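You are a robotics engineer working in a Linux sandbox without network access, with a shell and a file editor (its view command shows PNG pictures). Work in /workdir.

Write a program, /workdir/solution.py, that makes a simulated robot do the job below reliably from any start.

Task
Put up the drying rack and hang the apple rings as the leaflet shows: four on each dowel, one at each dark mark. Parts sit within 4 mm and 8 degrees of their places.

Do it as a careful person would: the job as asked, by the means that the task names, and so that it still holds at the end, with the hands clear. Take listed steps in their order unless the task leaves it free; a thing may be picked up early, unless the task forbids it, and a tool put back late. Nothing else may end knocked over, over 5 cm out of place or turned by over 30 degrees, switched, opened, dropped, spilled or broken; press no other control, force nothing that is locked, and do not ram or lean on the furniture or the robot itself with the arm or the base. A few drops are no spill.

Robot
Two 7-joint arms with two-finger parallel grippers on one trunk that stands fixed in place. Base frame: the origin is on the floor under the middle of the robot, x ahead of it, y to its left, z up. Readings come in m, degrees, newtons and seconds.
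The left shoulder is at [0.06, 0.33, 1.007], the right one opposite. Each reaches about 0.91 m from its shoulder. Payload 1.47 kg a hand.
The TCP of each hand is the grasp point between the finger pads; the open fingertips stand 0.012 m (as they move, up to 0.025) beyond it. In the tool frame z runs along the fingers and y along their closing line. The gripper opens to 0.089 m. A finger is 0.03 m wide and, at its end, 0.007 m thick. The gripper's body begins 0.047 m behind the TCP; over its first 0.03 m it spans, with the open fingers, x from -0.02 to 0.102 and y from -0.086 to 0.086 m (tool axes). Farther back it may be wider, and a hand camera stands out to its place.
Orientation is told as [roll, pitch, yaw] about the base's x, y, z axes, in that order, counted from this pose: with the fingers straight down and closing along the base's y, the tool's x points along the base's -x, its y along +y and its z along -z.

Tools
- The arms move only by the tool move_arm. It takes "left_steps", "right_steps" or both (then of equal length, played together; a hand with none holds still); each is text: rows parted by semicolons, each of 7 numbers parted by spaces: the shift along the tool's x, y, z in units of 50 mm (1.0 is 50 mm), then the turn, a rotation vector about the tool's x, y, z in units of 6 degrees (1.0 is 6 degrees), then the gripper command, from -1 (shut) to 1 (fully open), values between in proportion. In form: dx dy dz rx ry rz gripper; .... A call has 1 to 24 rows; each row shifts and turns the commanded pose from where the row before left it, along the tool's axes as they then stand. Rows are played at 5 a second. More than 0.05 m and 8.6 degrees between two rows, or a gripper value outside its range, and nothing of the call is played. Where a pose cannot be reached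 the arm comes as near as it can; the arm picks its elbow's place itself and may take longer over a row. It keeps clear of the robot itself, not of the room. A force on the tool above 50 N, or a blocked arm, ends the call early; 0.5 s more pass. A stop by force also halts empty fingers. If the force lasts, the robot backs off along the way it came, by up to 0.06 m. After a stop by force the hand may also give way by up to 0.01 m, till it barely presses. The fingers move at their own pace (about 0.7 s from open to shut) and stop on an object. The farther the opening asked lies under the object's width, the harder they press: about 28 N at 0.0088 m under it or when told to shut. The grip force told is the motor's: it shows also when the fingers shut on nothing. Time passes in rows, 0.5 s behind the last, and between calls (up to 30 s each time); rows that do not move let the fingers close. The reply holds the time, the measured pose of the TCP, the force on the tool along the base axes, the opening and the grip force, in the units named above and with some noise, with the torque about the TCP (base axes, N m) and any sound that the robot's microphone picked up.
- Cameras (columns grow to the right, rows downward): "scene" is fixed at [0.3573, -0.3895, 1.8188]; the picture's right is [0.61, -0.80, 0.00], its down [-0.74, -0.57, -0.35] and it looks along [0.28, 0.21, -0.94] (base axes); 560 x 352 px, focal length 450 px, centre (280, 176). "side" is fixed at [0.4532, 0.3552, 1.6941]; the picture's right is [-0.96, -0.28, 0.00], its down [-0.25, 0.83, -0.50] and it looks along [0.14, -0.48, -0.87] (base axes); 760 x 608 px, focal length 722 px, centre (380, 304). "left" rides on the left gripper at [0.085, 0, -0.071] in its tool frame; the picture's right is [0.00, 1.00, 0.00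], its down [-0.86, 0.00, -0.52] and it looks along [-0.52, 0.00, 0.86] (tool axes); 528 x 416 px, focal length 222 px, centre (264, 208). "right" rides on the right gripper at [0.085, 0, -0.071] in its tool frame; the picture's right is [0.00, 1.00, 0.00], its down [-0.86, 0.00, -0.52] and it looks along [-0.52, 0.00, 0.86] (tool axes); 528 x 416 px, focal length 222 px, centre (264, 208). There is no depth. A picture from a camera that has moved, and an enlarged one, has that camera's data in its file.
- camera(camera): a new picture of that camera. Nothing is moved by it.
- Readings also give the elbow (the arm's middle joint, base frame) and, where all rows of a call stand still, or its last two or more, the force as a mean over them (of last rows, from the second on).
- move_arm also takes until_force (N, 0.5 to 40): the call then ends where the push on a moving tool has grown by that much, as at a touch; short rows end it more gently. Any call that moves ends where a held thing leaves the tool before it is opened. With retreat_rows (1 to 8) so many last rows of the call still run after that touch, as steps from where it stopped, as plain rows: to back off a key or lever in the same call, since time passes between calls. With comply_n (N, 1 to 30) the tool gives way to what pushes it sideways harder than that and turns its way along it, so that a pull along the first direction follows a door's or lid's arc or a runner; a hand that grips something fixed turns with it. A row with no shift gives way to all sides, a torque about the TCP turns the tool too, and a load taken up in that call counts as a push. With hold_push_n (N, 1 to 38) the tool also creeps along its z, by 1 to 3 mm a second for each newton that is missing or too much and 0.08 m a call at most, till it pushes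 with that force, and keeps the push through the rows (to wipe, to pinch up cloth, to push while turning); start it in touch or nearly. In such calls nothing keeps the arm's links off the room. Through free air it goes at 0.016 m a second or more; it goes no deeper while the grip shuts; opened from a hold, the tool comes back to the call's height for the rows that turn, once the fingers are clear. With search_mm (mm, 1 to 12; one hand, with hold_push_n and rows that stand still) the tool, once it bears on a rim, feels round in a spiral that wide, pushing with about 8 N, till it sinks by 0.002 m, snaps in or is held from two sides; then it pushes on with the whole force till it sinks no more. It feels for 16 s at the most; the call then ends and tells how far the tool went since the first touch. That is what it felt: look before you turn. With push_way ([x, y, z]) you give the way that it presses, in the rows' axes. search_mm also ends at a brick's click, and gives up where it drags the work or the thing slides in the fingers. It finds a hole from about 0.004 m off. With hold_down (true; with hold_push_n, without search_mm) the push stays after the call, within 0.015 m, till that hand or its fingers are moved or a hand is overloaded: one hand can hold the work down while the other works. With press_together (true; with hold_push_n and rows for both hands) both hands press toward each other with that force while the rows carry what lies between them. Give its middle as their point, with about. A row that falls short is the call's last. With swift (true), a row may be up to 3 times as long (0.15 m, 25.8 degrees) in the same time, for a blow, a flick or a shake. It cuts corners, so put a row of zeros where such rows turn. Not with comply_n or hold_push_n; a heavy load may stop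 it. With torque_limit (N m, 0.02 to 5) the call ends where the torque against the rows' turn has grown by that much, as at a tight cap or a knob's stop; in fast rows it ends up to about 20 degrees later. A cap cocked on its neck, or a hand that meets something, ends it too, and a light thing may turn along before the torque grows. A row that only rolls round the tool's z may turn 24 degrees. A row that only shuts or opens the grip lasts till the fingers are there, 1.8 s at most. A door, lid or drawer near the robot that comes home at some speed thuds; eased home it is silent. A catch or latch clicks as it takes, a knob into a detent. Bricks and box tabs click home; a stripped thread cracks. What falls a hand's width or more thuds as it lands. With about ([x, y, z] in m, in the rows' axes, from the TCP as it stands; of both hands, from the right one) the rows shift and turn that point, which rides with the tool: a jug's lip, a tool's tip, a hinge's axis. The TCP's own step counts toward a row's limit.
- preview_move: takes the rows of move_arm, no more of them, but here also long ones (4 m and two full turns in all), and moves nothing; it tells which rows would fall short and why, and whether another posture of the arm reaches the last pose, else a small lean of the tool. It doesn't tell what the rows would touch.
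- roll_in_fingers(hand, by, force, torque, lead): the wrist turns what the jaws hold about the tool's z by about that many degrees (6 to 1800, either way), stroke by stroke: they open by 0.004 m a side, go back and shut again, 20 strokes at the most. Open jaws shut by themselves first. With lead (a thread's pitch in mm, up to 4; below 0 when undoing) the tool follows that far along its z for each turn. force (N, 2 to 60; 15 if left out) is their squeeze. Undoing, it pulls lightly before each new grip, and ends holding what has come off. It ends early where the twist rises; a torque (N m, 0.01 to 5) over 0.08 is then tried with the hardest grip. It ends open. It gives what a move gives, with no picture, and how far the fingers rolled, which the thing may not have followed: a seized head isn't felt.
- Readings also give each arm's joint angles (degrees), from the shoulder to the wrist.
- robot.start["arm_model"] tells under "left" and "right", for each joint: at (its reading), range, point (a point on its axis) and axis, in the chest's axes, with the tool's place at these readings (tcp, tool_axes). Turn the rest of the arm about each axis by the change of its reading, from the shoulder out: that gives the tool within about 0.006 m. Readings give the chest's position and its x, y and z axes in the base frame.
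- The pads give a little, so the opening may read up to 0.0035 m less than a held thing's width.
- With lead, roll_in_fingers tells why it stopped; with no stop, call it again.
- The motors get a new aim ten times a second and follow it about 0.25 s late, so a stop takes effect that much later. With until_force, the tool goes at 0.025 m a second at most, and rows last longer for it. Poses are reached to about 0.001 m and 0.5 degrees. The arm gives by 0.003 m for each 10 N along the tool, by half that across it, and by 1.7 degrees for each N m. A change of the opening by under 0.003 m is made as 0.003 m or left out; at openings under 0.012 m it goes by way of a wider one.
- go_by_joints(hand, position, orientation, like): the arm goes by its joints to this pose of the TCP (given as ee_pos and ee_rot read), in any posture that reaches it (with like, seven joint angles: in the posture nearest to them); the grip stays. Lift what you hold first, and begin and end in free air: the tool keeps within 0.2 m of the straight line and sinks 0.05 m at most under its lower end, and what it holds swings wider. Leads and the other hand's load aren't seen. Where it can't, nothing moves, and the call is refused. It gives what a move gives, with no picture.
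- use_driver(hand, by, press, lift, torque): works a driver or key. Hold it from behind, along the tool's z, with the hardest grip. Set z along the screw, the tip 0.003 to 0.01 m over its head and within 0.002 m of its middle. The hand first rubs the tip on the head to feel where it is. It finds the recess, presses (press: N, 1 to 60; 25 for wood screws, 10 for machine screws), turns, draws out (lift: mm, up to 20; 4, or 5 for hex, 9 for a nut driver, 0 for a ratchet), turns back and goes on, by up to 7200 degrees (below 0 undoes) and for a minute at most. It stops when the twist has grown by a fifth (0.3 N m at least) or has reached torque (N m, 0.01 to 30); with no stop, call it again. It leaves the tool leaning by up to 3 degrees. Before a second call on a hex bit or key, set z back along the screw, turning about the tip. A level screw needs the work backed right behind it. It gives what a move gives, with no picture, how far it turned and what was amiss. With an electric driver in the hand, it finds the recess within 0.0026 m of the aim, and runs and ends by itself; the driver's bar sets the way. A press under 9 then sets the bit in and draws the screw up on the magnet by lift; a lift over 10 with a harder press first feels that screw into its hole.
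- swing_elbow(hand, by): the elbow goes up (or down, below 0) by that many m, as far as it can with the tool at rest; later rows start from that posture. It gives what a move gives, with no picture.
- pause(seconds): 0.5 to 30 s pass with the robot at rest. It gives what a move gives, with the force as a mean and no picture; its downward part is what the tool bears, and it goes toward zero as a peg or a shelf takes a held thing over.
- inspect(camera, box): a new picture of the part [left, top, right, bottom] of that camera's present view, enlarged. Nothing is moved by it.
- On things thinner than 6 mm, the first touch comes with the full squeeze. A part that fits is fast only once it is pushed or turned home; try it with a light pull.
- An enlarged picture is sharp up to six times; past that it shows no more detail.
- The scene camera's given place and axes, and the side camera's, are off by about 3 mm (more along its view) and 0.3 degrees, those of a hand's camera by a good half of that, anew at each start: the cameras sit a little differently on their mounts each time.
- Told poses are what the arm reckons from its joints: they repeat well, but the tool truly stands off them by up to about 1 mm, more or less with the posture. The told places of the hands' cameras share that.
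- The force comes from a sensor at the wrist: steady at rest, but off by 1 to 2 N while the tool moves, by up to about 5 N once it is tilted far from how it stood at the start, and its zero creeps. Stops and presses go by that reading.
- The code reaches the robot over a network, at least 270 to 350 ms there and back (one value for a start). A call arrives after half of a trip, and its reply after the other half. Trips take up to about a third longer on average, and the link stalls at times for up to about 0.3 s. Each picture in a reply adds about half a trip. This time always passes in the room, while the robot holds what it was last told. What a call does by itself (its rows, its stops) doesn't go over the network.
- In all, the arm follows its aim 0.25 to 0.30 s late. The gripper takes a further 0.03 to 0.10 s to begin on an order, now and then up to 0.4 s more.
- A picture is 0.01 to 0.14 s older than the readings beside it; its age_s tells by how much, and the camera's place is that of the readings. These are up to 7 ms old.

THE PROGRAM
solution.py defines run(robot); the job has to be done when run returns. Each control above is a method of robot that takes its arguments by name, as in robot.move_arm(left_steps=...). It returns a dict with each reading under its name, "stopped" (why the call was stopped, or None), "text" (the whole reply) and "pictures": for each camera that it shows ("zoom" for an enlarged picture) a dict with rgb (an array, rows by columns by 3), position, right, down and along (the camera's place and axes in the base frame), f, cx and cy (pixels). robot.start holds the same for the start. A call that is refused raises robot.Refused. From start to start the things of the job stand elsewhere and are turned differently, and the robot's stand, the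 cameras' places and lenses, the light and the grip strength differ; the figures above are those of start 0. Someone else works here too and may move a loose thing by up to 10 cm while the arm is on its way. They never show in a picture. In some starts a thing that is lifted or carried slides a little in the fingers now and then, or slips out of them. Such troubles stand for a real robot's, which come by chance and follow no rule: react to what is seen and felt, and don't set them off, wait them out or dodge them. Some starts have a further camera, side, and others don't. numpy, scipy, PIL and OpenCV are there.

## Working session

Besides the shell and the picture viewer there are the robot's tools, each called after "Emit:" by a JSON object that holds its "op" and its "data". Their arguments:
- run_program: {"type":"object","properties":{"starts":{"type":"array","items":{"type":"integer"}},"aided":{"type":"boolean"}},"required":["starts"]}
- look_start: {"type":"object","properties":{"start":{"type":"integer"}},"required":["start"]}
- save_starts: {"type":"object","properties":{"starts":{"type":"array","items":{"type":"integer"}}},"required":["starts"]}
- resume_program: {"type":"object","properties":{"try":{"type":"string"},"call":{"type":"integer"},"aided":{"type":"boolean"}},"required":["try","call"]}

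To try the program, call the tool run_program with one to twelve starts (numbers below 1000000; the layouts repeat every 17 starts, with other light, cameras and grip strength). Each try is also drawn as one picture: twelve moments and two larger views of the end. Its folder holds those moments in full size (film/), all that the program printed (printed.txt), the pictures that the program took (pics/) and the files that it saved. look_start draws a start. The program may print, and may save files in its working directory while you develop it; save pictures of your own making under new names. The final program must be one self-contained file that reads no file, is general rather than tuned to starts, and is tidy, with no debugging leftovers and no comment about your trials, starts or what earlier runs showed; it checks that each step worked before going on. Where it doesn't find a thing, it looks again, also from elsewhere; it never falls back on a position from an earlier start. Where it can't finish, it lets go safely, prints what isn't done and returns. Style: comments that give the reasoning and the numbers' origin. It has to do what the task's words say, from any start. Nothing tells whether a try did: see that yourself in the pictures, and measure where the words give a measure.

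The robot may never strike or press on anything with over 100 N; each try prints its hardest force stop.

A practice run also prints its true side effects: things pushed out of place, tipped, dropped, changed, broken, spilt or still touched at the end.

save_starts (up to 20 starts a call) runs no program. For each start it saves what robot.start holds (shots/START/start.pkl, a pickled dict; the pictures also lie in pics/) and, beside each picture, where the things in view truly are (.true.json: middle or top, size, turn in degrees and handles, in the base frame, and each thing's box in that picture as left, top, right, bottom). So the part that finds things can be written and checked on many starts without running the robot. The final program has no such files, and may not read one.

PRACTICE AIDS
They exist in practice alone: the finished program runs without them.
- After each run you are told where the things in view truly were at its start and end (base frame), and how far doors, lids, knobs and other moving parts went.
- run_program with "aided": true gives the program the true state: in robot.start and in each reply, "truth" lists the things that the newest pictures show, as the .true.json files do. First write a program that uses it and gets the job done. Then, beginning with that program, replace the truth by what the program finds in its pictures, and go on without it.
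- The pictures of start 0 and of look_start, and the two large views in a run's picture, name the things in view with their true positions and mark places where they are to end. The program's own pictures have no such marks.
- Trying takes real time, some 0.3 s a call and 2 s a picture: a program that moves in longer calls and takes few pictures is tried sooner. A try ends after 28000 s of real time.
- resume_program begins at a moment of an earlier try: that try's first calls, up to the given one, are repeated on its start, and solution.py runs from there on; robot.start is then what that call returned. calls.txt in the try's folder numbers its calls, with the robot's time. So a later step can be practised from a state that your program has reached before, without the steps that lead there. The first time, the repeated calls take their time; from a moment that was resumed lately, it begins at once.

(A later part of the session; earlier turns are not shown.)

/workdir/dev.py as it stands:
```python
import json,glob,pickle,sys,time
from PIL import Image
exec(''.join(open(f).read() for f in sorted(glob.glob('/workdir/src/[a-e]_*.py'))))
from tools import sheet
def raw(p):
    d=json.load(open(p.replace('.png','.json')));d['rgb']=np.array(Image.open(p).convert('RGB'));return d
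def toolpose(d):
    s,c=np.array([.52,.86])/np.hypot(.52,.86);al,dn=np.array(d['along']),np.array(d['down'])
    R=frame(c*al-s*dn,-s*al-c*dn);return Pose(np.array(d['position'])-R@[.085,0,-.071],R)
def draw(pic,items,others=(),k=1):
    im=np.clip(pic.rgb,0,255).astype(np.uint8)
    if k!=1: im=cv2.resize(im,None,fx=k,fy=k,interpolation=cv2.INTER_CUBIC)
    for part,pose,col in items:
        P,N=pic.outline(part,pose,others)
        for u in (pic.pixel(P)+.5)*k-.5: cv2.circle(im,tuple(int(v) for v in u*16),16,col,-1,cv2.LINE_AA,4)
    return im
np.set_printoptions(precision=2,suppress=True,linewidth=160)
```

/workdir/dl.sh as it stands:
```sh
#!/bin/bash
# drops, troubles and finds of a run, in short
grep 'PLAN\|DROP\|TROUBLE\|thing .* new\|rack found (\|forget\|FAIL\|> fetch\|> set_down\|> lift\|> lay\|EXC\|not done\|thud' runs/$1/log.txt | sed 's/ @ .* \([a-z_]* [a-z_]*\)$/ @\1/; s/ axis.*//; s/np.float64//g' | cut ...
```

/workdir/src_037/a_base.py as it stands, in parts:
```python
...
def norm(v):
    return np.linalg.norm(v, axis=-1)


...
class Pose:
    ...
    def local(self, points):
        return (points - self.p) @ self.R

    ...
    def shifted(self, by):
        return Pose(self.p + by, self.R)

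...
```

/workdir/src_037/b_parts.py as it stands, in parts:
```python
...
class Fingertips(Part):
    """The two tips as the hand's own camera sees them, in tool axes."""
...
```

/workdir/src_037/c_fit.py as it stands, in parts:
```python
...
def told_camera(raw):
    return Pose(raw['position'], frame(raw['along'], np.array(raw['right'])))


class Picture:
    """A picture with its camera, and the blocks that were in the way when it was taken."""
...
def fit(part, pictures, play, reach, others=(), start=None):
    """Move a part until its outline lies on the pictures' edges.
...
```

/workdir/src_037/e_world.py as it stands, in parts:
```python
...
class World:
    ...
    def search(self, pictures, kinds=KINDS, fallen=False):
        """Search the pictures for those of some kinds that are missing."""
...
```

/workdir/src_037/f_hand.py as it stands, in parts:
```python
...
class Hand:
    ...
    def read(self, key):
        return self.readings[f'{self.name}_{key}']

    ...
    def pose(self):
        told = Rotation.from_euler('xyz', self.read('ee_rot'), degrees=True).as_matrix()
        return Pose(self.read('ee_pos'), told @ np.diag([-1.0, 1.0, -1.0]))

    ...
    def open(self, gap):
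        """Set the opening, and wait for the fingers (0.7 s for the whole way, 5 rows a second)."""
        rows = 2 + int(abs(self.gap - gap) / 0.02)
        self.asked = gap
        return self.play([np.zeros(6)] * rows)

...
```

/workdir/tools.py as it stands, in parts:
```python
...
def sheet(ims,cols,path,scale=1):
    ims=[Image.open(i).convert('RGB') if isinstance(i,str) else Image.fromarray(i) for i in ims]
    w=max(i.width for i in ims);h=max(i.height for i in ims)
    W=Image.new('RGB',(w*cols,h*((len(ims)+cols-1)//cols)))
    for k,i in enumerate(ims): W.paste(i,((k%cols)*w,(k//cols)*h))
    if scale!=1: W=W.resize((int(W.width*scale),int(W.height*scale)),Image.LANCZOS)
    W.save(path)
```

Emit:
{"op": "run_program", "data": {"starts": [124,1051,19,44,1073,1020,51,58]}}

```text
start 124: the program ran to its end; ended at 804 s after 481 calls; force stops 0; side effects: none; picture: runs/042_start124/film.png
truly, at the start (base frame, m): drying rack base middle [0.737, -0.09, 0.76], turned -88.0 degrees; forked post middle [0.538, 0.174, 0.793], turned -115.0 degrees; forked post middle [0.545, 0.098, 0.793], turned -102.0 degrees; forked post middle [0.547, -0.265, 0.793], turned -97.0 degrees; forked post middle [0.565, -0.365, 0.793], turned -69.0 degrees; wooden dowel middle [0.567, -0.09, 0.768], turned -86.0 degrees; apple ring middle [0.643, 0.235, 0.76], turned -158.0 degrees; apple ring middle [0.656, 0.118, 0.76], turned -46.0 degrees; apple ring middle [0.79, 0.284, 0.759], turned 18.0 degrees; apple ring middle [0.76, 0.193, 0.76], turned 6.0 degrees; wooden dowel middle [0.611, -0.086, 0.768], turned -86.0 degrees; apple ring middle [0.626, -0.301, 0.76], turned -89.0 degrees; apple ring middle [0.656, -0.462, 0.76], turned -108.0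 degrees; apple ring middle [0.745, -0.307, 0.76], turned -79.0 degrees; apple ring middle [0.795, -0.43, 0.76], turned -29.0 degrees; dowel rest middle [0.588, -0.088, 0.759], turned -86.0 degrees
truly, at the end (base frame, m): drying rack base middle [0.737, -0.09, 0.76], turned -88.0 degrees; forked post middle [0.695, 0.014, 0.798], turned -88.0 degrees; forked post middle [0.771, 0.016, 0.798], turned -88.0 degrees; forked post middle [0.779, -0.193, 0.798], turned -88.0 degrees; forked post middle [0.703, -0.196, 0.798], turned -88.0 degrees; wooden dowel middle [0.7, -0.092, 0.833], turned -88.0 degrees; apple ring middle [0.775, -0.068, 0.827], turned 2.0 degrees; apple ring middle [0.777, -0.151, 0.827], turned 2.0 degrees; apple ring middle [0.772, -0.027, 0.827], turned -178.0 degrees; apple ring middle [0.775, -0.11, 0.827], turned -178.0 degrees; wooden dowel middle [0.775, -0.09, 0.833], turned -88.0 degrees; apple ring middle [0.699, -0.07, 0.827], turned -174.0 degrees; apple ring middle [0.702, -0.154, 0.827], turned -178.0 degrees; apple ring middle [0.698, -0.029, 0.827], turned -177.0 degrees; apple ring middle [0.702, -0.113, 0.827], turned -177.0 degrees; small blue board middle [0.71, -0.36, 0.753], turned -79.0 degrees

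start 1051: the program ran to its end; ended at 729 s after 452 calls; force stops 0; side effects: none; picture: runs/042_start1051/film.png
truly, at the start (base frame, m): drying rack base middle [0.745, -0.007, 0.76], turned -89.0 degrees; forked post middle [0.546, 0.312, 0.793], turned -109.0 degrees; forked post middle [0.567, 0.242, 0.793], turned -53.0 degrees; forked post middle [0.588, -0.205, 0.793], turned -53.0 degrees; forked post middle [0.558, -0.289, 0.793], turned -68.0 degrees; wooden dowel middle [0.561, 0.006, 0.768], turned -86.0 degrees; apple ring middle [0.612, 0.364, 0.76], turned -172.0 degrees; apple ring middle [0.657, 0.219, 0.76], turned 1.0 degrees; apple ring middle [0.766, 0.327, 0.76], turned 44.0 degrees; apple ring middle [0.765, 0.223, 0.76], turned 104.0 degrees; wooden dowel middle [0.604, 0.009, 0.768], turned -86.0 degrees; apple ring middle [0.69, -0.211, 0.76], turned -99.0 degrees; apple ring middle [0.676, -0.299, 0.76], turned -99.0 degrees; apple ring middle [0.778, -0.225, 0.76], turned -99.0 degrees; apple ring middle [0.775, -0.381, 0.758], turned 112.0 degrees; dowel rest middle [0.582, 0.008, 0.759], turned -86.0 degrees
truly, at the end (base frame, m): drying rack base middle [0.744, -0.006, 0.76], turned -90.0 degrees; forked post middle [0.706, 0.099, 0.798], turned -90.0 degrees; forked post middle [0.782, 0.099, 0.798], turned -90.0 degrees; forked post middle [0.783, -0.11, 0.798], turned -90.0 degrees; forked post middle [0.706, -0.111, 0.798], turned -90.0 degrees; wooden dowel middle [0.706, -0.007, 0.833], turned -90.0 degrees; apple ring middle [0.782, 0.058, 0.827], turned -38.0 degrees; apple ring middle [0.783, -0.026, 0.827], turned -2.0 degrees; apple ring middle [0.782, 0.017, 0.827], turned 178.0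 degrees; apple ring middle [0.782, -0.068, 0.827], turned 179.0 degrees; wooden dowel middle [0.782, -0.005, 0.833], turned -90.0 degrees; apple ring middle [0.705, 0.015, 0.827], turned -178.0 degrees; apple ring middle [0.705, -0.028, 0.827], turned -180.0 degrees; apple ring middle [0.706, 0.056, 0.827], turned -177.0 degrees; apple ring middle [0.705, -0.069, 0.827], turned 0.0 degrees; small blue board middle [0.693, 0.294, 0.753], turned -89.0 degrees
  157 TROUBLE the post does not go in @ attempt step set_post insert

start 19: the program ran to its end; ended at 777 s after 442 calls; force stops 0; side effects: none; picture: runs/042_start19/film.png
truly, at the start (base frame, m): drying rack base middle [0.716, -0.035, 0.76], turned -91.0 degrees; forked post middle [0.548, 0.199, 0.793], turned -58.0 degrees; forked post middle [0.542, 0.156, 0.793], turned -70.0 degrees; forked post middle [0.536, -0.186, 0.793], turned -94.0 degrees; forked post middle [0.536, -0.281, 0.793], turned -72.0 degrees; wooden dowel middle [0.555, -0.005, 0.768], turned -90.0 degrees; apple ring middle [0.638, 0.297, 0.76], turned -56.0 degrees; apple ring middle [0.66, 0.203, 0.76], turned -97.0 degrees; apple ring middle [0.823, 0.266, 0.758], turned 98.0 degrees; apple ring middle [0.748, 0.192, 0.76], turned -97.0 degrees; wooden dowel middle [0.599, -0.004, 0.768], turned -90.0 degrees; apple ring middle [0.663, -0.272, 0.76], turned -72.0 degrees; apple ring middle [0.645, -0.386, 0.76], turned -80.0 degrees; apple ring middle [0.774, -0.278, 0.76], turned -65.0 degrees; apple ring middle [0.75, -0.415, 0.76], turned -164.0 degrees; dowel rest middle [0.577, -0.004, 0.759], turned -90.0 degrees
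truly, at the end (base frame, m): drying rack base middle [0.716, -0.036, 0.76], turned -91.0 degrees; forked post middle [0.679, 0.07, 0.798], turned -91.0 degrees; forked post middle [0.756, 0.069, 0.799], turned -91.0 degrees; forked post middle [0.752, -0.142, 0.798], turned -91.0 degrees; forked post middle [0.676, -0.14, 0.798], turned -91.0 degrees; wooden dowel middle [0.677, -0.036, 0.833], turned -91.0 degrees; apple ring middle [0.755, 0.026, 0.827], turned -1.0 degrees; apple ring middle [0.753, -0.057, 0.827], turned -1.0 degrees; apple ring middle [0.754, -0.015, 0.827], turned 179.0 degrees; apple ring middle [0.753, -0.1, 0.827], turned -1.0 degrees; wooden dowel middle [0.754, -0.037, 0.833], turned -91.0 degrees; apple ring middle [0.678, 0.027, 0.827], turned 180.0 degrees; apple ring middle [0.678, -0.056, 0.827], turned 179.0 degrees; apple ring middle [0.679, -0.015, 0.827], turned 179.0 degrees; apple ring middle [0.676, -0.098, 0.827], turned -180.0 degrees; small blue board middle [0.71, -0.338, 0.753], turned -83.0 degrees

start 44: the program ran to its end; ended at 791 s after 480 calls; force stops 0; side effects: none; picture: runs/042_start44/film.png
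truly, at the start (base frame, m): drying rack base middle [0.723, -0.157, 0.76], turned -96.0 degrees; forked post middle [0.534, 0.102, 0.793], turned -56.0 degrees; forked post middle [0.542, 0.028, 0.793], turned -82.0 degrees; forked post middle [0.526, -0.375, 0.793], turned -75.0 degrees; forked post middle [0.572, -0.34, 0.793], turned -106.0 degrees; wooden dowel middle [0.534, -0.146, 0.768], turned -86.0 degrees; apple ring middle [0.661, 0.201, 0.759], turned 105.0 degrees; apple ring middle [0.635, 0.099, 0.76], turned -42.0 degrees; apple ring middle [0.803, 0.207, 0.758], turned 51.0 degrees; apple ring middle [0.784, 0.068, 0.76], turned 174.0 degrees; wooden dowel middle [0.578, -0.142, 0.768], turned -86.0 degrees; apple ring middle [0.638, -0.41, 0.76], turned -19.0 degrees; apple ring middle [0.617, -0.537, 0.76], turned 99.0 degrees; apple ring middle [0.739, -0.405, 0.76], turned -93.0 degrees; apple ring middle [0.767, -0.492, 0.76], turned 2.0 degrees; door middle [-0.05, -0.722, 0.999], turned to 0.0 degrees (shut 0.0, open 100.0)
truly, at the end (base frame, m): drying rack base middle [0.724, -0.157, 0.76], turned -96.0 degrees; forked post middle [0.696, -0.049, 0.798], turned -95.0 degrees; forked post middle [0.771, -0.056, 0.798], turned -95.0 degrees; forked post middle [0.751, -0.265, 0.798], turned -96.0 degrees; forked post middle [0.676, -0.258, 0.798], turned -95.0 degrees; wooden dowel middle [0.685, -0.154, 0.833], turned -96.0 degrees; apple ring middle [0.766, -0.099, 0.827], turned 175.0 degrees; apple ring middle [0.76, -0.184, 0.827], turned -5.0 degrees; apple ring middle [0.764, -0.139, 0.827], turned 175.0 degrees; apple ring middle [0.756, -0.224, 0.827], turned 175.0 degrees; wooden dowel middle [0.761, -0.162, 0.833],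 turned -95.0 degrees; apple ring middle [0.689, -0.132, 0.827], turned 174.0 degrees; apple ring middle [0.68, -0.217, 0.827], turned -6.0 degrees; apple ring middle [0.692, -0.089, 0.827], turned 174.0 degrees; apple ring middle [0.683, -0.175, 0.827], turned -5.0 degrees; small blue board middle [0.692, -0.447, 0.753], turned -93.0 degrees
truly, parts that move: door turns from 0 (shut) to 100 (open) degrees: 0 at the start, 0 to 0 on the way, 0 at the end; white tart box lid flap turns from 90 (shut) to 0 (open) degrees: 0 at the start, 0 to 0 on the way, 0 at the end

start 1073: the program ran to its end; ended at 782 s after 486 calls; force stops 0; side effects: none; picture: runs/042_start1073/film.png
truly, at the start (base frame, m): drying rack base middle [0.716, -0.035, 0.76], turned -91.0 degrees; forked post middle [0.548, 0.199, 0.793], turned -58.0 degrees; forked post middle [0.542, 0.156, 0.793], turned -70.0 degrees; forked post middle [0.536, -0.186, 0.793], turned -94.0 degrees; forked post middle [0.536, -0.281, 0.793], turned -72.0 degrees; wooden dowel middle [0.555, -0.005, 0.768], turned -90.0 degrees; apple ring middle [0.638, 0.297, 0.76], turned -56.0 degrees; apple ring middle [0.66, 0.203, 0.76], turned -97.0 degrees; apple ring middle [0.823, 0.266, 0.758], turned 98.0 degrees; apple ring middle [0.748, 0.192, 0.76], turned -97.0 degrees; wooden dowel middle [0.599, -0.004, 0.768], turned -90.0 degrees; apple ring middle [0.663, -0.272, 0.76], turned -72.0 degrees; apple ring middle [0.645, -0.386, 0.76], turned -80.0 degrees; apple ring middle [0.774, -0.278, 0.76], turned -65.0 degrees; apple ring middle [0.75, -0.415, 0.76], turned -164.0 degrees; white tart box right back ear middle [0.562, 0.708, 0.751], turned to 0.0 degrees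 (shut 90.0, open 0.0)
truly, at the end (base frame, m): drying rack base middle [0.717, -0.035, 0.76], turned -90.0 degrees; forked post middle [0.68, 0.07, 0.799], turned -90.0 degrees; forked post middle [0.755, 0.069, 0.798], turned -91.0 degrees; forked post middle [0.754, -0.14, 0.798], turned -91.0 degrees; forked post middle [0.678, -0.142, 0.799], turned -90.0 degrees; wooden dowel middle [0.679, -0.036, 0.833], turned -90.0 degrees; apple ring middle [0.756, 0.028, 0.827], turned 0.0 degrees; apple ring middle [0.756, -0.055, 0.827], turned -2.0 degrees; apple ring middle [0.755, -0.014, 0.827], turned 179.0 degrees; apple ring middle [0.755, -0.098, 0.827], turned 0.0 degrees; wooden dowel middle [0.755, -0.034, 0.833], turned -90.0 degrees; apple ring middle [0.679, 0.029, 0.827], turned 178.0 degrees; apple ring middle [0.678, -0.056, 0.827], turned 179.0 degrees; apple ring middle [0.678, -0.013, 0.827], turned 178.0 degrees; apple ring middle [0.679, -0.098, 0.827], turned -180.0 degrees; small blue board middle [0.71, -0.338, 0.753], turned -83.0 degrees
truly, parts that move: white tart box right back ear turns from 90 (shut) to 0 (open) degrees: 0 at the start, 0 to 0 on the way, 0 at the end
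  305 TROUBLE a hand lost what it held @ take_ring go_low move check
  350 TROUBLE a hand lost what it held @ travel go_low move check
  680 TROUBLE a hand lost what it held @ take_ring pick move check

start 1020: the program ran to its end; ended at 920 s after 535 calls; force stops 0; side effects: none; picture: runs/042_start1020/film.png
truly, at the start (base frame, m): drying rack base middle [0.724, -0.151, 0.76], turned -91.0 degrees; forked post middle [0.556, 0.164, 0.793], turned -115.0 degrees; forked post middle [0.563, 0.091, 0.793], turned -80.0 degrees; forked post middle [0.573, -0.338, 0.793], turned -98.0 degrees; forked post middle [0.554, -0.383, 0.793], turned -68.0 degrees; wooden dowel middle [0.564, -0.121, 0.768], turned -87.0 degrees; apple ring middle [0.646, 0.199, 0.76], turned -86.0 degrees; apple ring middle [0.643, 0.067, 0.76], turned -61.0 degrees; apple ring middle [0.814, 0.162, 0.758], turned -103.0 degrees; apple ring middle [0.756, 0.072, 0.76], turned -90.0 degrees; wooden dowel middle [0.608, -0.119, 0.768], turned -87.0 degrees; apple ring middle [0.644, -0.404, 0.76], turned -86.0 degrees; apple ring middle [0.627, -0.545, 0.759], turned 53.0 degrees; apple ring middle [0.75, -0.375, 0.76], turned 108.0 degrees; apple ring middle [0.731, -0.515, 0.76], turned 143.0 degrees; small blue board middle [0.692, -0.446, 0.753], turned -86.0 degrees
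truly, at the end (base frame, m): drying rack base middle [0.723, -0.152, 0.76], turned -90.0 degrees; forked post middle [0.686, -0.047, 0.798], turned -90.0 degrees; forked post middle [0.762, -0.046, 0.798], turned -90.0 degrees; forked post middle [0.684, -0.256, 0.798], turned -90.0 degrees; forked post middle [0.761, -0.257, 0.798], turned -90.0 degrees; wooden dowel middle [0.684, -0.152, 0.833], turned -90.0 degrees; apple ring middle [0.763, -0.089, 0.827], turned 0.0 degrees; apple ring middle [0.761, -0.173, 0.827], turned 0.0 degrees; apple ring middle [0.763, -0.131, 0.827], turned 0.0 degrees; apple ring middle [0.762, -0.215, 0.827], turned 0.0 degrees; wooden dowel middle [0.762, -0.151, 0.833], turned -90.0 degrees; apple ring middle [0.685, -0.13, 0.827], turned 179.0 degrees; apple ring middle [0.683, -0.214, 0.827], turned 0.0 degrees; apple ring middle [0.684, -0.088, 0.827], turned 0.0 degrees; apple ring middle [0.684, -0.172, 0.827], turned -1.0 degrees; small blue board middle [0.692, -0.446, 0.753], turned -86.0 degrees
truly, parts that move: white tart box lid flap turns from 90 (shut) to 0 (open) degrees: 0 at the start, 0 to 0 on the way, 0 at the end

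start 51: the program ran to its end; ended at 665 s after 336 calls; force stops 0; side effects: none; picture: runs/042_start51/film.png
truly, at the start (base frame, m): drying rack base middle [0.724, -0.151, 0.76], turned -91.0 degrees; forked post middle [0.556, 0.164, 0.793], turned -115.0 degrees; forked post middle [0.563, 0.091, 0.793], turned -80.0 degrees; forked post middle [0.573, -0.338, 0.793], turned -98.0 degrees; forked post middle [0.554, -0.383, 0.793], turned -68.0 degrees; wooden dowel middle [0.564, -0.121, 0.768], turned -87.0 degrees; apple ring middle [0.646, 0.199, 0.76], turned -86.0 degrees; apple ring middle [0.643, 0.067, 0.76], turned -61.0 degrees; apple ring middle [0.814, 0.162, 0.758], turned -103.0 degrees; apple ring middle [0.756, 0.072, 0.76], turned -90.0 degrees; wooden dowel middle [0.608, -0.119, 0.768], turned -87.0 degrees; apple ring middle [0.644, -0.404, 0.76], turned -86.0 degrees; apple ring middle [0.627, -0.545, 0.759], turned 53.0 degrees; apple ring middle [0.75, -0.375, 0.76], turned 108.0 degrees; apple ring middle [0.731, -0.515, 0.76], turned 143.0 degrees; dowel rest middle [0.586, -0.12, 0.759], turned -87.0 degrees
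truly, at the end (base frame, m): drying rack base middle [0.713, -0.149, 0.76], turned -95.0 degrees; forked post middle [0.684, -0.041, 0.798], turned -94.0 degrees; forked post middle [0.76, -0.047, 0.798], turned -95.0 degrees; forked post middle [0.695, -0.252, 0.793], turned -94.0 degrees; forked post middle [0.745, -0.257, 0.799], turned -95.0 degrees; wooden dowel middle [0.564, -0.121, 0.768], turned -87.0 degrees; apple ring middle [0.646, 0.199, 0.76], turned -86.0 degrees; apple ring middle [0.643, 0.067, 0.76], turned -61.0 degrees; apple ring middle [0.814, 0.162, 0.758], turned -103.0 degrees; apple ring middle [0.756, 0.072, 0.76], turned -90.0 degrees; wooden dowel middle [0.608, -0.119, 0.768], turned -87.0 degrees; apple ring middle [0.644, -0.404, 0.76], turned -86.0 degrees; apple ring middle [0.627, -0.545, 0.759], turned 53.0 degrees; apple ring middle [0.75, -0.375, 0.76], turned 108.0 degrees; apple ring middle [0.731, -0.515, 0.76], turned 143.0 degrees; small blue board middle [0.692, -0.446, 0.753], turned -86.0 degrees
truly, parts that move: white tart box lid flap turns from 90 (shut) to 0 (open) degrees: 0 at the start, 0 to 0 on the way, 0 at the end
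as @ recover survey overlook find_base_again
  661 TROUBLE the base is not where it was @ recover survey overlook find_base_again
  661 TROUBLE no post can be taken @ attempt step set_post give_up
not done: the far dowel is not in its forks; a near post is missing; the near dowel is not in its forks

start 58: the program ran to its end; ended at 673 s after 334 calls; force stops 0; side effects: none; picture: runs/042_start58/film.png
truly, at the start (base frame, m): drying rack base middle [0.723, -0.147, 0.76], turned -88.0 degrees; forked post middle [0.521, 0.075, 0.793], turned -85.0 degrees; forked post middle [0.562, 0.027, 0.793], turned -72.0 degrees; forked post middle [0.545, -0.313, 0.793], turned -107.0 degrees; forked post middle [0.536, -0.436, 0.793], turned -103.0 degrees; wooden dowel middle [0.556, -0.156, 0.768], turned -96.0 degrees; apple ring middle [0.637, 0.154, 0.76], turned 12.0 degrees; apple ring middle [0.648, 0.063, 0.76], turned 4.0 degrees; apple ring middle [0.716, 0.185, 0.76], turned -10.0 degrees; apple ring middle [0.775, 0.073, 0.76], turned 82.0 degrees; wooden dowel middle [0.6, -0.161, 0.768], turned -96.0 degrees; apple ring middle [0.643, -0.37, 0.76], turned 106.0 degrees; apple ring middle [0.624, -0.496, 0.76], turned 135.0 degrees; apple ring middle [0.76, -0.39, 0.76], turned -22.0 degrees; apple ring middle [0.78, -0.528, 0.759], turned 135.0 degrees; white tart box right lid wing middle [0.572, 0.506, 0.751], turned to 0.0 degrees (shut 90.0, open 0.0)
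truly, at the end (base frame, m): drying rack base middle [0.724, -0.148, 0.76], turned -88.0 degrees; forked post middle [0.683, -0.044, 0.798], turned -89.0 degrees; forked post middle [0.759, -0.042, 0.799], turned -88.0 degrees; forked post middle [0.764, -0.252, 0.798], turned -88.0 degrees; forked post middle [0.688, -0.254, 0.798], turned -88.0 degrees; wooden dowel middle [0.556, -0.156, 0.768], turned -96.0 degrees; apple ring middle [0.761, -0.143, 0.827], turned -180.0 degrees; apple ring middle [0.763, -0.184, 0.827], turned 3.0 degrees; apple ring middle [0.812, 0.015, 0.759], turned -130.0 degrees; apple ring middle [0.763, -0.227, 0.827], turned -179.0 degrees; wooden dowel middle [0.762, -0.163, 0.833], turned -89.0 degrees; apple ring middle [0.643, -0.37, 0.76], turned 106.0 degrees; apple ring middle [0.624, -0.496, 0.76], turned 135.0 degrees; apple ring middle [0.76, -0.39, 0.76], turned -22.0 degrees; apple ring middle [0.78, -0.528, 0.759], turned 135.0 degrees; small blue board middle [0.693, -0.437, 0.753], turned -85.0 degrees
truly, parts that move: white tart box right lid wing turns from 90 (shut) to 0 (open) degrees: 0 at the start, 0 to 0 on the way, 0 at the end; white tart box lid flap turns from 90 (shut) to 0 (open) degrees: 0 at the start, 0 to 0 on the way, 0 at the end
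ring give_up
  580 TROUBLE no ring can be taken @ step work_on_row take_ring give_up
  613 TROUBLE no ring can be taken @ step work_on_row take_ring give_up
  645 TROUBLE no ring can be taken @ step work_on_row take_ring give_up
not done: the far dowel lacks rings; the near dowel is not in its forks
```

```bash
cd /workdir; python v1.py runs/042_start{124,1051,19,44,1073,1020}; ./dl.sh 042_start51 40; echo; ./dl.sh 042_start58 30
```

```text
runs/042_start124 1.6 2.2 1.0 8.1 5.0 0.3
runs/042_start1051 -2.7 -1.7 -1.8 -1.0 3.9 1.6 0.2 -0.3
runs/042_start19 -2.7 -1.0 -1.3 -1.2 -0.2 -0.7 -0.7 -0.0
runs/042_start44 -5.9 -5.3 -7.2 -5.2 -5.2 -5.4 -5.3 -5.3
runs/042_start1073 -1.4 -1.1 -2.2 -0.7 -1.7 -2.2 -1.4 1.0
runs/042_start1020 -1.1 -0.6 -0.7 -0.5 0.1 -0.7 -0.4 0.1
   35   m0 drop_moved m Base FAIL 0.38 2091 moved [-0.8 -1.6 0.0] 0.2
  242 TROUBLE the post does not go in @set_post insert
  254   m17 drop_moved m Base FAIL 0.71 950 moved [-2.5 -2.9 0.0] 1.1
  254   forget ('Ring', '[732.9 -513.0 760.5]') drop_moved
  298   m22 drop_moved m Base FAIL 0.71 1704 moved [1.6 -0.2 0.0] 0.0
  312   m25 grip_is_known m Post FAIL 0.54 26 moved [1.0 -0.1 0.2] 3.2
  352   m29 insert m Post FAIL 0.21 56 moved [1.4 0.9 0.1] 0.9
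  352   forget ('Post', '[677.2 -249.5 798.0]') insert
  352 TROUBLE the post is not in its socket @set_post insert
  376   m30 drop_moved m Base FAIL 0.42 1742 moved [-5.5 -2.5 0.0] 1.5
  376   forget ('Ring', '[645.1 -401.5 760.5]') drop_moved
  376     thing Ring new [645.5 -401.7 760.5] z [0.0 -0.0 1.0]
  376     thing Ring new [732.5 -513.0 760.5] z [0.0 -0.0 1.0]
  386   m32 find_base_again m Base FAIL 0.29 189 moved [2.2 0.6 0.0] 0.7
  386   m33 find_base_again s Base FAIL 0.38 183 moved [4.2 -0.2 0.0] 0.5
  386 TROUBLE the base is not where it was @overlook find_base_again
  407   m34 drop_moved m Base FAIL 0.58 1611 moved [0.5 -0.1 0.0] 0.1
  407   forget ('Ring', '[645.5 -401.7 760.5]') drop_moved
  407     thing Ring new [645.4 -401.8 760.5] z [0.0 0.0 1.0]
  418   m36 find_base_again m Base FAIL 0.41 182 moved [3.0 -0.1 0.0] 0.2
  418   m37 find_base_again s Base FAIL 0.41 189 moved [-1.2 0.2 0.0] 0.4
  418 TROUBLE the base is not where it was @overlook find_base_again
  418   forget doubt
  418 TROUBLE no post can be taken @set_post give_up
  439   m38 drop_moved m Base FAIL 0.56 1607 moved [0.2 0.3 0.0] 0.0
  439   forget ('Ring', '[751.7 -371.7 760.5]') drop_moved
  439     thing Ring new [752.0 -372.2 760.5] z [0.0 0.0 1.0]
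  448   m40 find_base_again m Base FAIL 0.40 187 moved [-0.5 -0.6 0.0] 0.5
  448   m41 find_base_again s Base FAIL 0.41 187 moved [4.0 -0.7 0.0] 0.3
  448 TROUBLE the base is not where it was @overlook find_base_again
  469   m42 drop_moved m Base FAIL 0.60 1603 moved [0.3 0.3 0.0] 0.1
  469   forget ('Ring', '[645.4 -401.8 760.5]') drop_moved
  469     thing Ring new [645.7 -401.5 760.5] z [0.0 -0.0 1.0]
  478   m44 find_base_again m Base FAIL 0.41 188 moved [3.3 -0.4 0.0] 0.3
  478   m45 find_base_again s Base FAIL 0.41 188 moved [3.4 -0.5 0.0] 0.3
  478 TROUBLE the base is not where it was @overlook find_base_again
  478   forget doubt
  478 TROUBLE no post can be taken @set_post give_up
  500   m46 drop_moved m Base FAIL 0.57 1694 moved [-0.5 -0.2 0.0] 0.0
  500   forget ('Ring', '[752.0 -372.2 760.5]') drop_moved

  203   m18 measure_dowel m Dowel FAIL 0.46 70 moved [-0.1 -1.7 0.8] 0.9
  382 TROUBLE a hand lost what it held @move check
  383   forget ('Ring', '[746.2 9.7 862.2]') recover
  399     thing Ring new [811.3 15.5 758.8] z [0.1 -0.1 1.0]
  403 > fetch left Ring[781.2 -527.2 758.8] Ring[761.2 -390.1 760.5] Ring[625.1 -496.7 760.5] Ring[643.9 -369.5 760.5] Ring[811.3 15.5 758.8]
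  421   forget ('Ring', '[811.3 15.5 758.8]') doubt
  421 TROUBLE no ring can be taken @take_ring give_up
  437     thing Ring new [811.9 15.5 758.8] z [0.1 -0.0 1.0]
  440 > fetch left Ring[781.2 -527.2 758.8] Ring[761.2 -390.1 760.5] Ring[625.1 -496.7 760.5] Ring[643.9 -369.5 760.5] Ring[811.9 15.5 758.8]
  456   forget ('Ring', '[811.9 15.5 758.8]') doubt
  456 TROUBLE no ring can be taken @take_ring give_up
  475     thing Ring new [808.5 16.9 758.8] z [0.1 -0.1 1.0]
  483 > fetch left Ring[781.2 -527.2 758.8] Ring[761.2 -390.1 760.5] Ring[625.1 -496.7 760.5] Ring[643.9 -369.5 760.5] Ring[808.5 16.9 758.8]
  501   forget ('Ring', '[808.5 16.9 758.8]') doubt
  501 TROUBLE no ring can be taken @take_ring give_up
  516   m40 drop_moved m Base FAIL 0.66 657 moved [0.9 -0.5 0.0] 0.0
  560     thing Ring new [812.2 15.7 758.8] z [0.1 -0.0 1.0]
  564 > fetch left Ring[781.2 -527.2 758.8] Ring[761.2 -390.1 760.5] Ring[625.1 -496.7 760.5] Ring[643.9 -369.5 760.5] Ring[812.2 15.7 758.8]
  580   forget ('Ring', '[812.2 15.7 758.8]') doubt
  580 TROUBLE no ring can be taken @take_ring give_up
  594     thing Ring new [812.2 15.3 758.3] z [0.1 -0.1 1.0]
  597 > fetch left Ring[781.2 -527.2 758.8] Ring[761.2 -390.1 760.5] Ring[625.1 -496.7 760.5] Ring[643.9 -369.5 760.5] Ring[812.2 15.3 758.3]
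  613   forget ('Ring', '[812.2 15.3 758.3]') doubt
  613 TROUBLE no ring can be taken @take_ring give_up
  628     thing Ring new [812.1 15.2 758.3] z [0.1 -0.1 1.0]
  630 > fetch left Ring[781.2 -527.2 758.8] Ring[761.2 -390.1 760.5] Ring[625.1 -496.7 760.5] Ring[643.9 -369.5 760.5] Ring[812.1 15.2 758.3]
  645   forget ('Ring', '[812.1 15.2 758.3]') doubt
  645 TROUBLE no ring can be taken @take_ring give_up
  645 > lay right 1
not done: the far dowel lacks rings; the near dowel is not in its forks
```

View /workdir/runs/042_start51/film.png

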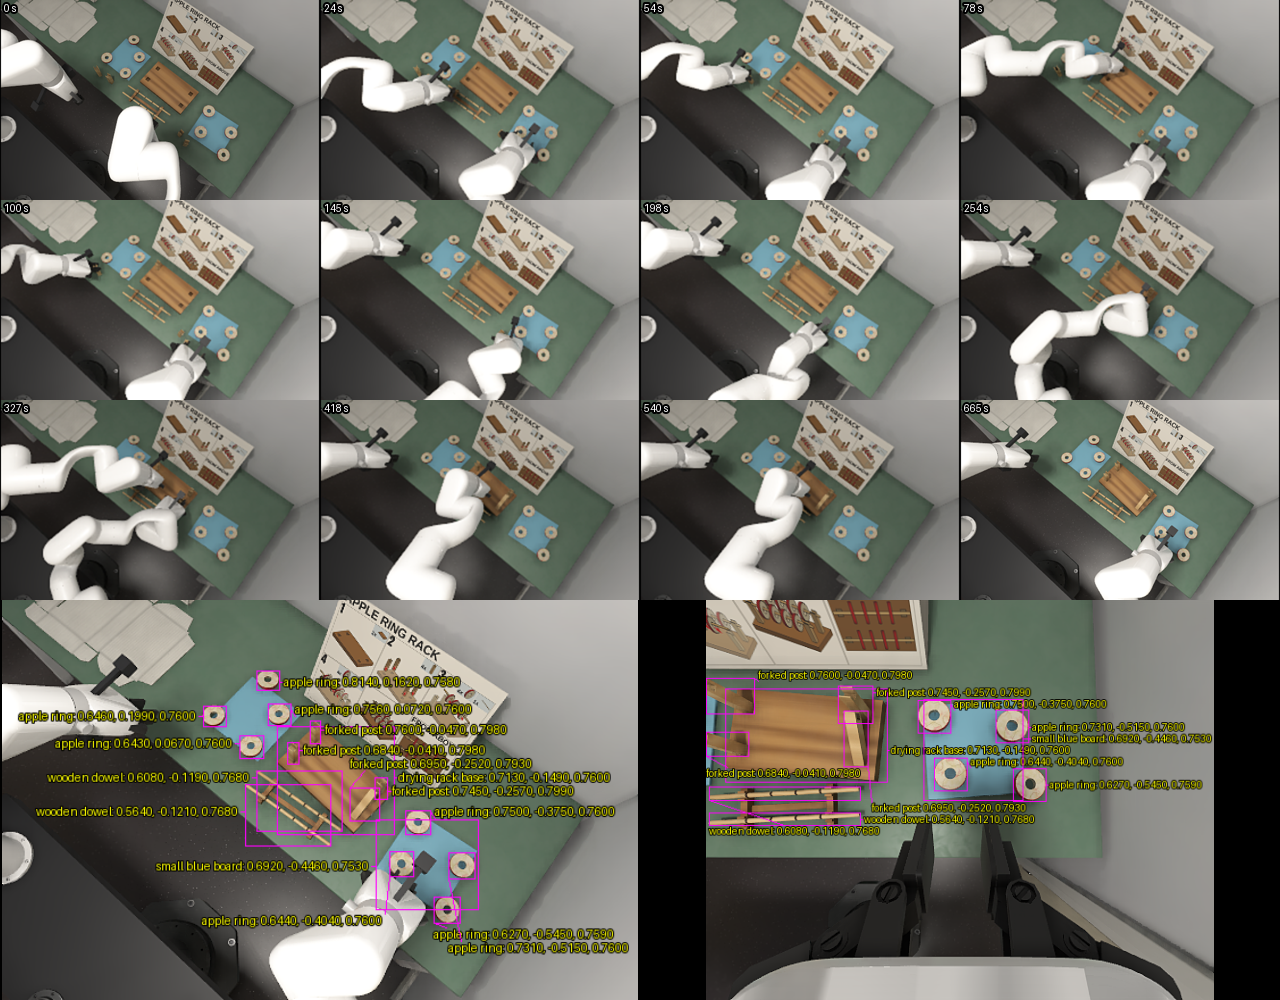

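```bash
cd /workdir && awk '$1<=356' runs/042_start51/log.txt | grep -v "stock\|thing\|swing failed" | sed 's/ axis.*//' | cut -c1-170 | head -100; cat fits.py
```

```text
    8   calibrate left True [84.1 -0.1 -66.5]
   15   calibrate right True [89.3 -1.3 -79.2]
   15 > survey list
   35   m0 drop_moved m Base FAIL 0.38 2091 moved [-0.8 -1.6 0.0] 0.2
   35   m1 drop_moved s Base ok 0.54 2076 moved [-1.0 -11.4 0.0] 0.2
   35 > set_post 1 1
   52   m2 look_closely s Post ok 0.87 68 moved [-0.5 1.2 0.7] 179.9
   58   guarded True went [-1.2 0.5 -22.9] left [0.9 -0.2 0.7] dF [0.0 -0.3 0.1] T [-3.0 5.0 0.0]
   61   grasp True 0.018 27.9 J [33.0 17.0 -5.0 126.0 -69.0 21.0 100.0]
   62 > insert left 1 1
   68   m3 insert m Post ok 0.78 44 moved [0.3 -0.2 -0.0] 0.2
   68   m4 find_base_again m Base ok 0.95 62 moved [-1.0 0.9 0.0] 0.1
   77   guarded False went [1.1 -0.7 -18.0] left [-0.3 0.9 -7.8] dF [-0.1 0.0 0.9] T [-4.0 7.0 0.0] J [27.0 57.0 7.0 62.0 -41.0 35.0 58.0]
   80   m5 insert m Post ok 0.78 57 moved [-0.1 -1.5 0.1] 0.2
   80 > set_post -1 1
   88   m6 look_closely s Post ok 0.86 62 moved [0.9 0.6 0.6] 179.6
   93   guarded True went [-0.3 -0.2 -20.4] left [0.4 0.3 -0.9] dF [0.3 0.3 -0.4] T [-2.0 5.0 -3.0]
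   99   grasp True 0.018 27.7 J [22.0 17.0 -12.0 147.0 -27.0 -28.0 16.0]
  100 > insert left -1 1
  102   hop left True [43.0 25.0 -19.0 126.0 9.0 -11.0 5.0] [1.0 0.0 -4.0 0.0 -12.0 -0.0 11.0]
  106   m7 insert m Post ok 0.67 40 moved [-0.7 0.1 0.1] 0.5
  106   m8 find_base_again m Base ok 0.93 41 moved [0.4 -0.3 0.0] 0.0
  112   guarded False went [0.1 -0.6 -5.7] left [0.0 0.7 -21.6] dF [0.0 0.2 0.2] T [-1.0 7.0 -1.0] J [70.0 51.0 -43.0 94.0 11.0 12.0 38.0]
  130   felt [0.4 2.3 -14.2] None
  134   m9 insert m Post ok 0.91 52 moved [-1.7 0.4 0.3] 0.4
  134 > set_post 1 -1
  142   m10 look_closely s Post ok 0.79 76 moved [-0.3 -0.3 7.9] 177.0
  149   guarded True went [-0.9 -1.0 -21.9] left [0.5 0.8 -0.0] dF [-0.2 0.1 -0.3] T [3.0 -3.0 1.0]
  154   grasp True 0.018 27.8 J [-6.0 7.0 -1.0 137.0 31.0 19.0 -56.0]
  156 > insert right 1 -1
  161   m11 insert m Post ok 0.67 62 moved [0.6 1.2 0.0] 0.7
  161   m12 find_base_again m Base ok 0.85 59 moved [1.7 3.2 0.0] 0.1
  170   guarded False went [0.7 -0.4 -11.6] left [-0.9 -0.2 -15.8] dF [1.8 0.5 0.2] T [4.0 -4.0 2.0] J [16.0 41.0 -11.0 86.0 8.0 34.0 2.0]
  188   felt [0.7 -1.4 -1.2] None
  191   m13 insert m Post ok 0.69 71 moved [-1.4 0.5 1.4] 1.8
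  191 > set_post -1 -1
  199   m14 look_closely s Post ok 0.92 47 moved [-0.8 -0.0 7.3] 178.3
  204   guarded True went [0.6 -0.4 -20.7] left [-0.8 1.0 -0.5] dF [0.6 -0.2 0.6] T [5.0 5.0 5.0]
  208   grasp True 0.018 28.4 J [-125.0 -21.0 122.0 150.0 -20.0 -25.0 36.0]
  210 > insert right -1 -1
  215   hop right True [-127.0 -108.0 65.0 107.0 -49.0 -87.0 140.0] [4.0 11.0 10.0 2.0 -7.0 8.0 -8.0]
  215   m15 insert m Post ok 0.65 27 moved [-1.0 -0.0 0.7] 0.8
  215   m16 find_base_again m Base ok 0.80 35 moved [-3.0 0.8 0.0] 0.7
  223   guarded False went [0.2 -0.4 -0.8] left [-0.6 0.7 -28.9] dF [-3.1 2.3 -18.4] T [6.0 -7.0 7.0] J [-123.0 -93.0 79.0 106.0 -58.0 -72.0 131.0]
  241   felt [-0.9 1.5 -6.7] None
  242 TROUBLE the post does not go in @ attempt step set_post insert
  242 > recover
  245 > survey list
  254   m17 drop_moved m Base FAIL 0.71 950 moved [-2.5 -2.9 0.0] 1.1
  254   m18 drop_moved s Base ok 0.71 950 moved [-2.5 -2.9 0.0] 1.1
  254   forget ('Ring', '[732.9 -513.0 760.5]') drop_moved
  264   m19 find_base_again m Base ok 0.87 169 moved [-1.5 0.3 0.0] 0.0
  264   rack found
  279   m20 drop_moved m Base ok 0.74 1384 moved [1.2 -0.5 0.0] 0.0
  285   m21 find_base_again m Base ok 0.86 165 moved [-1.6 0.3 0.0] 0.0
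  285   rack found
  298   m22 drop_moved m Base FAIL 0.71 1704 moved [1.6 -0.2 0.0] 0.0
  298   m23 drop_moved s Base ok 0.71 1704 moved [1.6 -0.2 0.0] 0.0
  312   m24 find_base_again m Base ok 0.88 169 moved [-1.5 0.5 0.0] 0.0
  312   rack found
  312   m25 grip_is_known m Post FAIL 0.54 26 moved [1.0 -0.1 0.2] 3.2
  312   m26 grip_is_known s Post ok 0.87 33 moved [-0.4 1.2 -6.7] 5.1
  312 > set_post -1 -1
  312 > insert right -1 -1
  324   m27 insert m Post ok 0.70 49 moved [-2.8 0.1 -0.2] 4.2
  324   m28 find_base_again m Base ok 0.95 17 moved [0.3 2.7 0.0] 0.7
  330   guarded False went [-0.3 0.2 -9.7] left [0.2 -0.1 -17.3] dF [0.0 0.0 0.9] T [2.0 -4.0 6.0] J [-114.0 -94.0 84.0 119.0 -47.0 -66.0 123.0]
  348   felt [0.4 2.3 -4.0] None
  352   m29 insert m Post FAIL 0.21 56 moved [1.4 0.9 0.1] 0.9
  352   forget ('Post', '[677.2 -249.5 798.0]') insert
  352 TROUBLE the post is not in its socket @ attempt step set_post insert
  352 > recover
  352 > survey list
from dev import *
import os
def load(run):
    L=pickle.load(open('runs/%s/fits.pkl'%run,'rb'));J={}
    for f in glob.glob('runs/%s/pics/*.json'%run):
        if f.endswith('true.json'): continue
        d=json.load(open(f));J[f]=d
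    for e in L:
        for p in e['pics']:
            c=[f for f,d in J.items() if abs(d['f']-p['f'])<.06 and norm(np.array(d['position'])-p['told'])<2e-4 and ('cx' not in p or abs(d['cx']-p['cx'])+abs(d['cy']-p['cy'])<.2)]
            p['file']=sorted(c)[0].replace('.json','.png') if c else None
    return L
def pictures(e):
    out=[]
    for p in e['pics']:
        r=raw(p['file']);out.append(Picture(r,Pose(p['eye'],p['axes'].T),[Block(Pose(a,R),h,d) for a,R,h,d in p['hands']]))
    return out
def part(e): return globals()[e['kind']](Pose(*e['before']))
def others(e): return [Block(Pose(a,R),h,d) for a,R,h,d in e['others']]
def show(e,pose=None):
    P=part(e);return [draw(p,[(P,P.pose,(0,0,255)),(P,pose or Pose(*e['after']),(255,0,0))],others(e)) for p in pictures(e)]
if __name__=='__main__':
    ims=[];cache={}
    for a in sys.argv[1:]:
        run,ns=a.split(':');L=cache.setdefault(run,load(run))
        for n in ns.split(','): ims+=show(L[int(n)])
    sheet(ims,min(3,len(ims)),'pics/f.png',1 if len(ims)<3 else .85)
```

```bash
cd /workdir && cat > v2.py <<'E'
from dev import *
import re
R=[]
for f in sorted(glob.glob('runs/0[2-4]*/log.txt')):
    L=open(f).read().split('\n');hand=None;dz={'left':[],'right':[]};cal={}
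    for l in L:
        m=re.search(r'calibrate (\w+) True \[(.*)\]',l)
        if m: cal[m[1]]=np.array(m[2].split(),float)-[85,0,-71]
        m=re.search(r'> set_post (-?1) (-?1)',l)
        if m: hand='left' if m[2]=='1' else 'right'
        m=re.search(r'look_closely s Post ok \S+ \d+ moved \[(.*?)\]',l)
        if m and hand and len(dz[hand])<2: dz[hand].append(np.array(m[1].split(),float))
    for h in cal:
        if len(dz[h])==2: R.append((f.split('/')[1],h,cal[h],np.mean(dz[h],0)))
C=np.array([r[2] for r in R]);D=np.array([r[3] for r in R]);print(len(R),C.mean(0),C.std(0),D.mean(0),D.std(0))
print(np.corrcoef(C.T,D.T)[:3,3:])
for r in sorted(R,key=lambda r:-abs(r[3][2]))[:10]: print(*r)
print()
for r in sorted(R,key=lambda r:-norm(r[2]))[:10]: print(*r)
E
python v2.py; ls runs/042_start51/pics | grep png | head -8; head -16 runs/042_start51/calls.txt
```

```text
138 [ 0.07  0.25 -0.5 ] [1.41 1.   2.12] [ 0.13 -0.03  0.58] [0.47 0.45 0.91]
[[ 0.15 -0.03  0.15]
 [-0.   -0.03 -0.1 ]
 [-0.    0.07 -0.28]]
042_start51 right [ 4.3 -1.3 -8.2] [-0.55 -0.15  7.6 ]
032_start102 right [ 0.1 -1.  -2.7] [0.   0.05 2.3 ]
031_start94 left [-0.4  1.8  1.5] [-0.25  0.05  2.2 ]
032_start98 right [ 2.4  0.9 -0.3] [0.3  0.   2.05]
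028_start58 right [-1.  -0.2  1.8] [-0.7   0.05  1.9 ]
031_start94 right [-2.7 -0.  -0.6] [-0.35 -1.25  1.65]
031_start86 left [-0.7  0.5  0.2] [ 0.5  -0.25  1.6 ]
036_start112 left [-0.4  0.3 -1.3] [-0.35 -1.1   1.6 ]
031_start91 left [ 2.1 -0.5 -4.1] [ 0.5  -0.2   1.55]
028_start59 left [-0.7  0.1 -1.7] [0.35 0.35 1.55]

042_start51 right [ 4.3 -1.3 -8.2] [-0.55 -0.15  7.6 ]
036_start111 right [-4.1  1.3  3.2] [-0.4  -0.65  0.85]
031_start88 left [ 0.6 -1.  -4.7] [0.5  0.05 0.7 ]
042_start19 right [ 4.4 -0.6 -1.9] [0.35 0.5  1.35]
032_start98 left [ 3.5 -0.8 -3.2] [-0.05 -1.05  0.  ]
030_start81 left [ 2.2  0.7 -4.2] [ 0.55 -0.25  1.2 ]
031_start91 left [ 2.1 -0.5 -4.1] [ 0.5  -0.2   1.55]
025_start51 left [-0.9 -0.1  4.5] [0.   0.25 0.15]
042_start51 left [-0.9 -0.1  4.5] [0.2  0.9  0.65]
030_start84 left [-0.2  2.2 -4. ] [-0.7  -0.2   1.05]
000_left.png
000_right.png
000_scene.png
000_side.png
005_zoom.png
009_zoom.png
010_left.png
011_right.png
1 2.0 s swing_elbow
2 5.9 s go_by_joints
3 7.8 s move_arm
4 8.1 s inspect
5 12.8 s go_by_joints
6 14.7 s move_arm
7 15.0 s inspect
8 15.6 s camera
9 16.1 s camera
10 19.0 s move_arm
11 21.6 s go_by_joints
12 21.9 s camera
13 23.8 s go_by_joints
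14 24.1 s camera
15 26.3 s go_by_joints
16 26.6 s camera
```

```bash
cd /workdir && grep calibrate runs/025_start51/log.txt; ls runs/025_start51/pics | grep zoom.png | head -2; cat > v3.py <<'E'
from dev import *
def cal(f,gap=.058):
    r=raw(f);tp=toolpose(r);tips=Fingertips(tp,gap);pic=Picture(r,told_camera(r))
    starts=[tips.pose.shifted(np.array([a,0,b])@pic.axes) for a in(-.003,-.0015,0,.0015,.003) for b in(-.003,0,.003)]
    F=[fit(tips,[pic],[.003]*3+[0]*3,.003,(),s) for s in starts]
    return tips,pic,F
if __name__=='__main__':
    ims=[]
    for f in sys.argv[1:]:
        tips,pic,F=cal(f)
        for p,s,c in F: print((-1e3*tips.pose.local(p.p)).round(1),'%.2f'%s,c,end=' | ')
        print();b=max(F,key=lambda f:f[1])
        ims.append(draw(pic,[(tips,tips.pose,(0,0,255)),(tips,b[0],(255,0,0))],(),2)[200:620])
    sheet(ims,1,'pics/a.png')
E
python v3.py runs/042_start51/pics/009_zoom.png runs/025_start51/pics/$(ls runs/025_start51/pics | grep zoom.png | sed -n 2p)
```

```text
    8   calibrate left True [84.1 -0.1 -66.5]
   15   calibrate right True [84.2 1.3 -73.8]
005_zoom.png
009_zoom.png
[-0.8  1.5 -3.5] 0.92 38 | [-0.8  1.5 -3.5] 0.92 38 | [-0.8  1.5 -3.5] 0.91 38 | [-0.8  1.5 -3.5] 0.92 38 | [-0.8  1.5 -3.5] 0.91 38 | [-0.8  1.5 -3.5] 0.91 38 | [-0.8  1.5 -3.5] 0.91 38 | [-0.8  1.5 -3.5] 0.91 38 | [ 4.3 -1.1 -8.2] 0.93 38 | [ 4.3 -1.1 -8.2] 0.93 38 | [ 4.3 -1.1 -8.2] 0.93 38 | [ 4.3 -1.1 -8.2] 0.93 38 | [ 4.3 -1.1 -8.3] 0.93 38 | [ 4.3 -1.1 -8.3] 0.93 38 | [ 4.3 -1.1 -8.3] 0.93 38 | 
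[-0.8  1.5 -2.7] 0.94 38 | [-0.8  1.5 -2.7] 0.95 38 | [-0.8  1.5 -2.8] 0.94 38 | [-0.8  1.5 -2.8] 0.94 38 | [-0.8  1.5 -2.8] 0.94 38 | [-0.8  1.5 -2.7] 0.94 38 | [-0.8  1.5 -2.8] 0.94 38 | [-0.8  1.5 -2.7] 0.94 38 | [ 4.3 -1.1 -9.8] 0.89 38 | [ 4.3 -1.1 -9.8] 0.89 38 | [ 4.3 -1.1 -9.8] 0.89 38 | [ 4.3 -1.1 -9.8] 0.89 38 | [ 4.3 -1.1 -8. ] 0.91 38 | [ 4.3 -1.1 -8. ] 0.88 38 | [ 4.3 -1.1 -9.8] 0.89 38 | 
```

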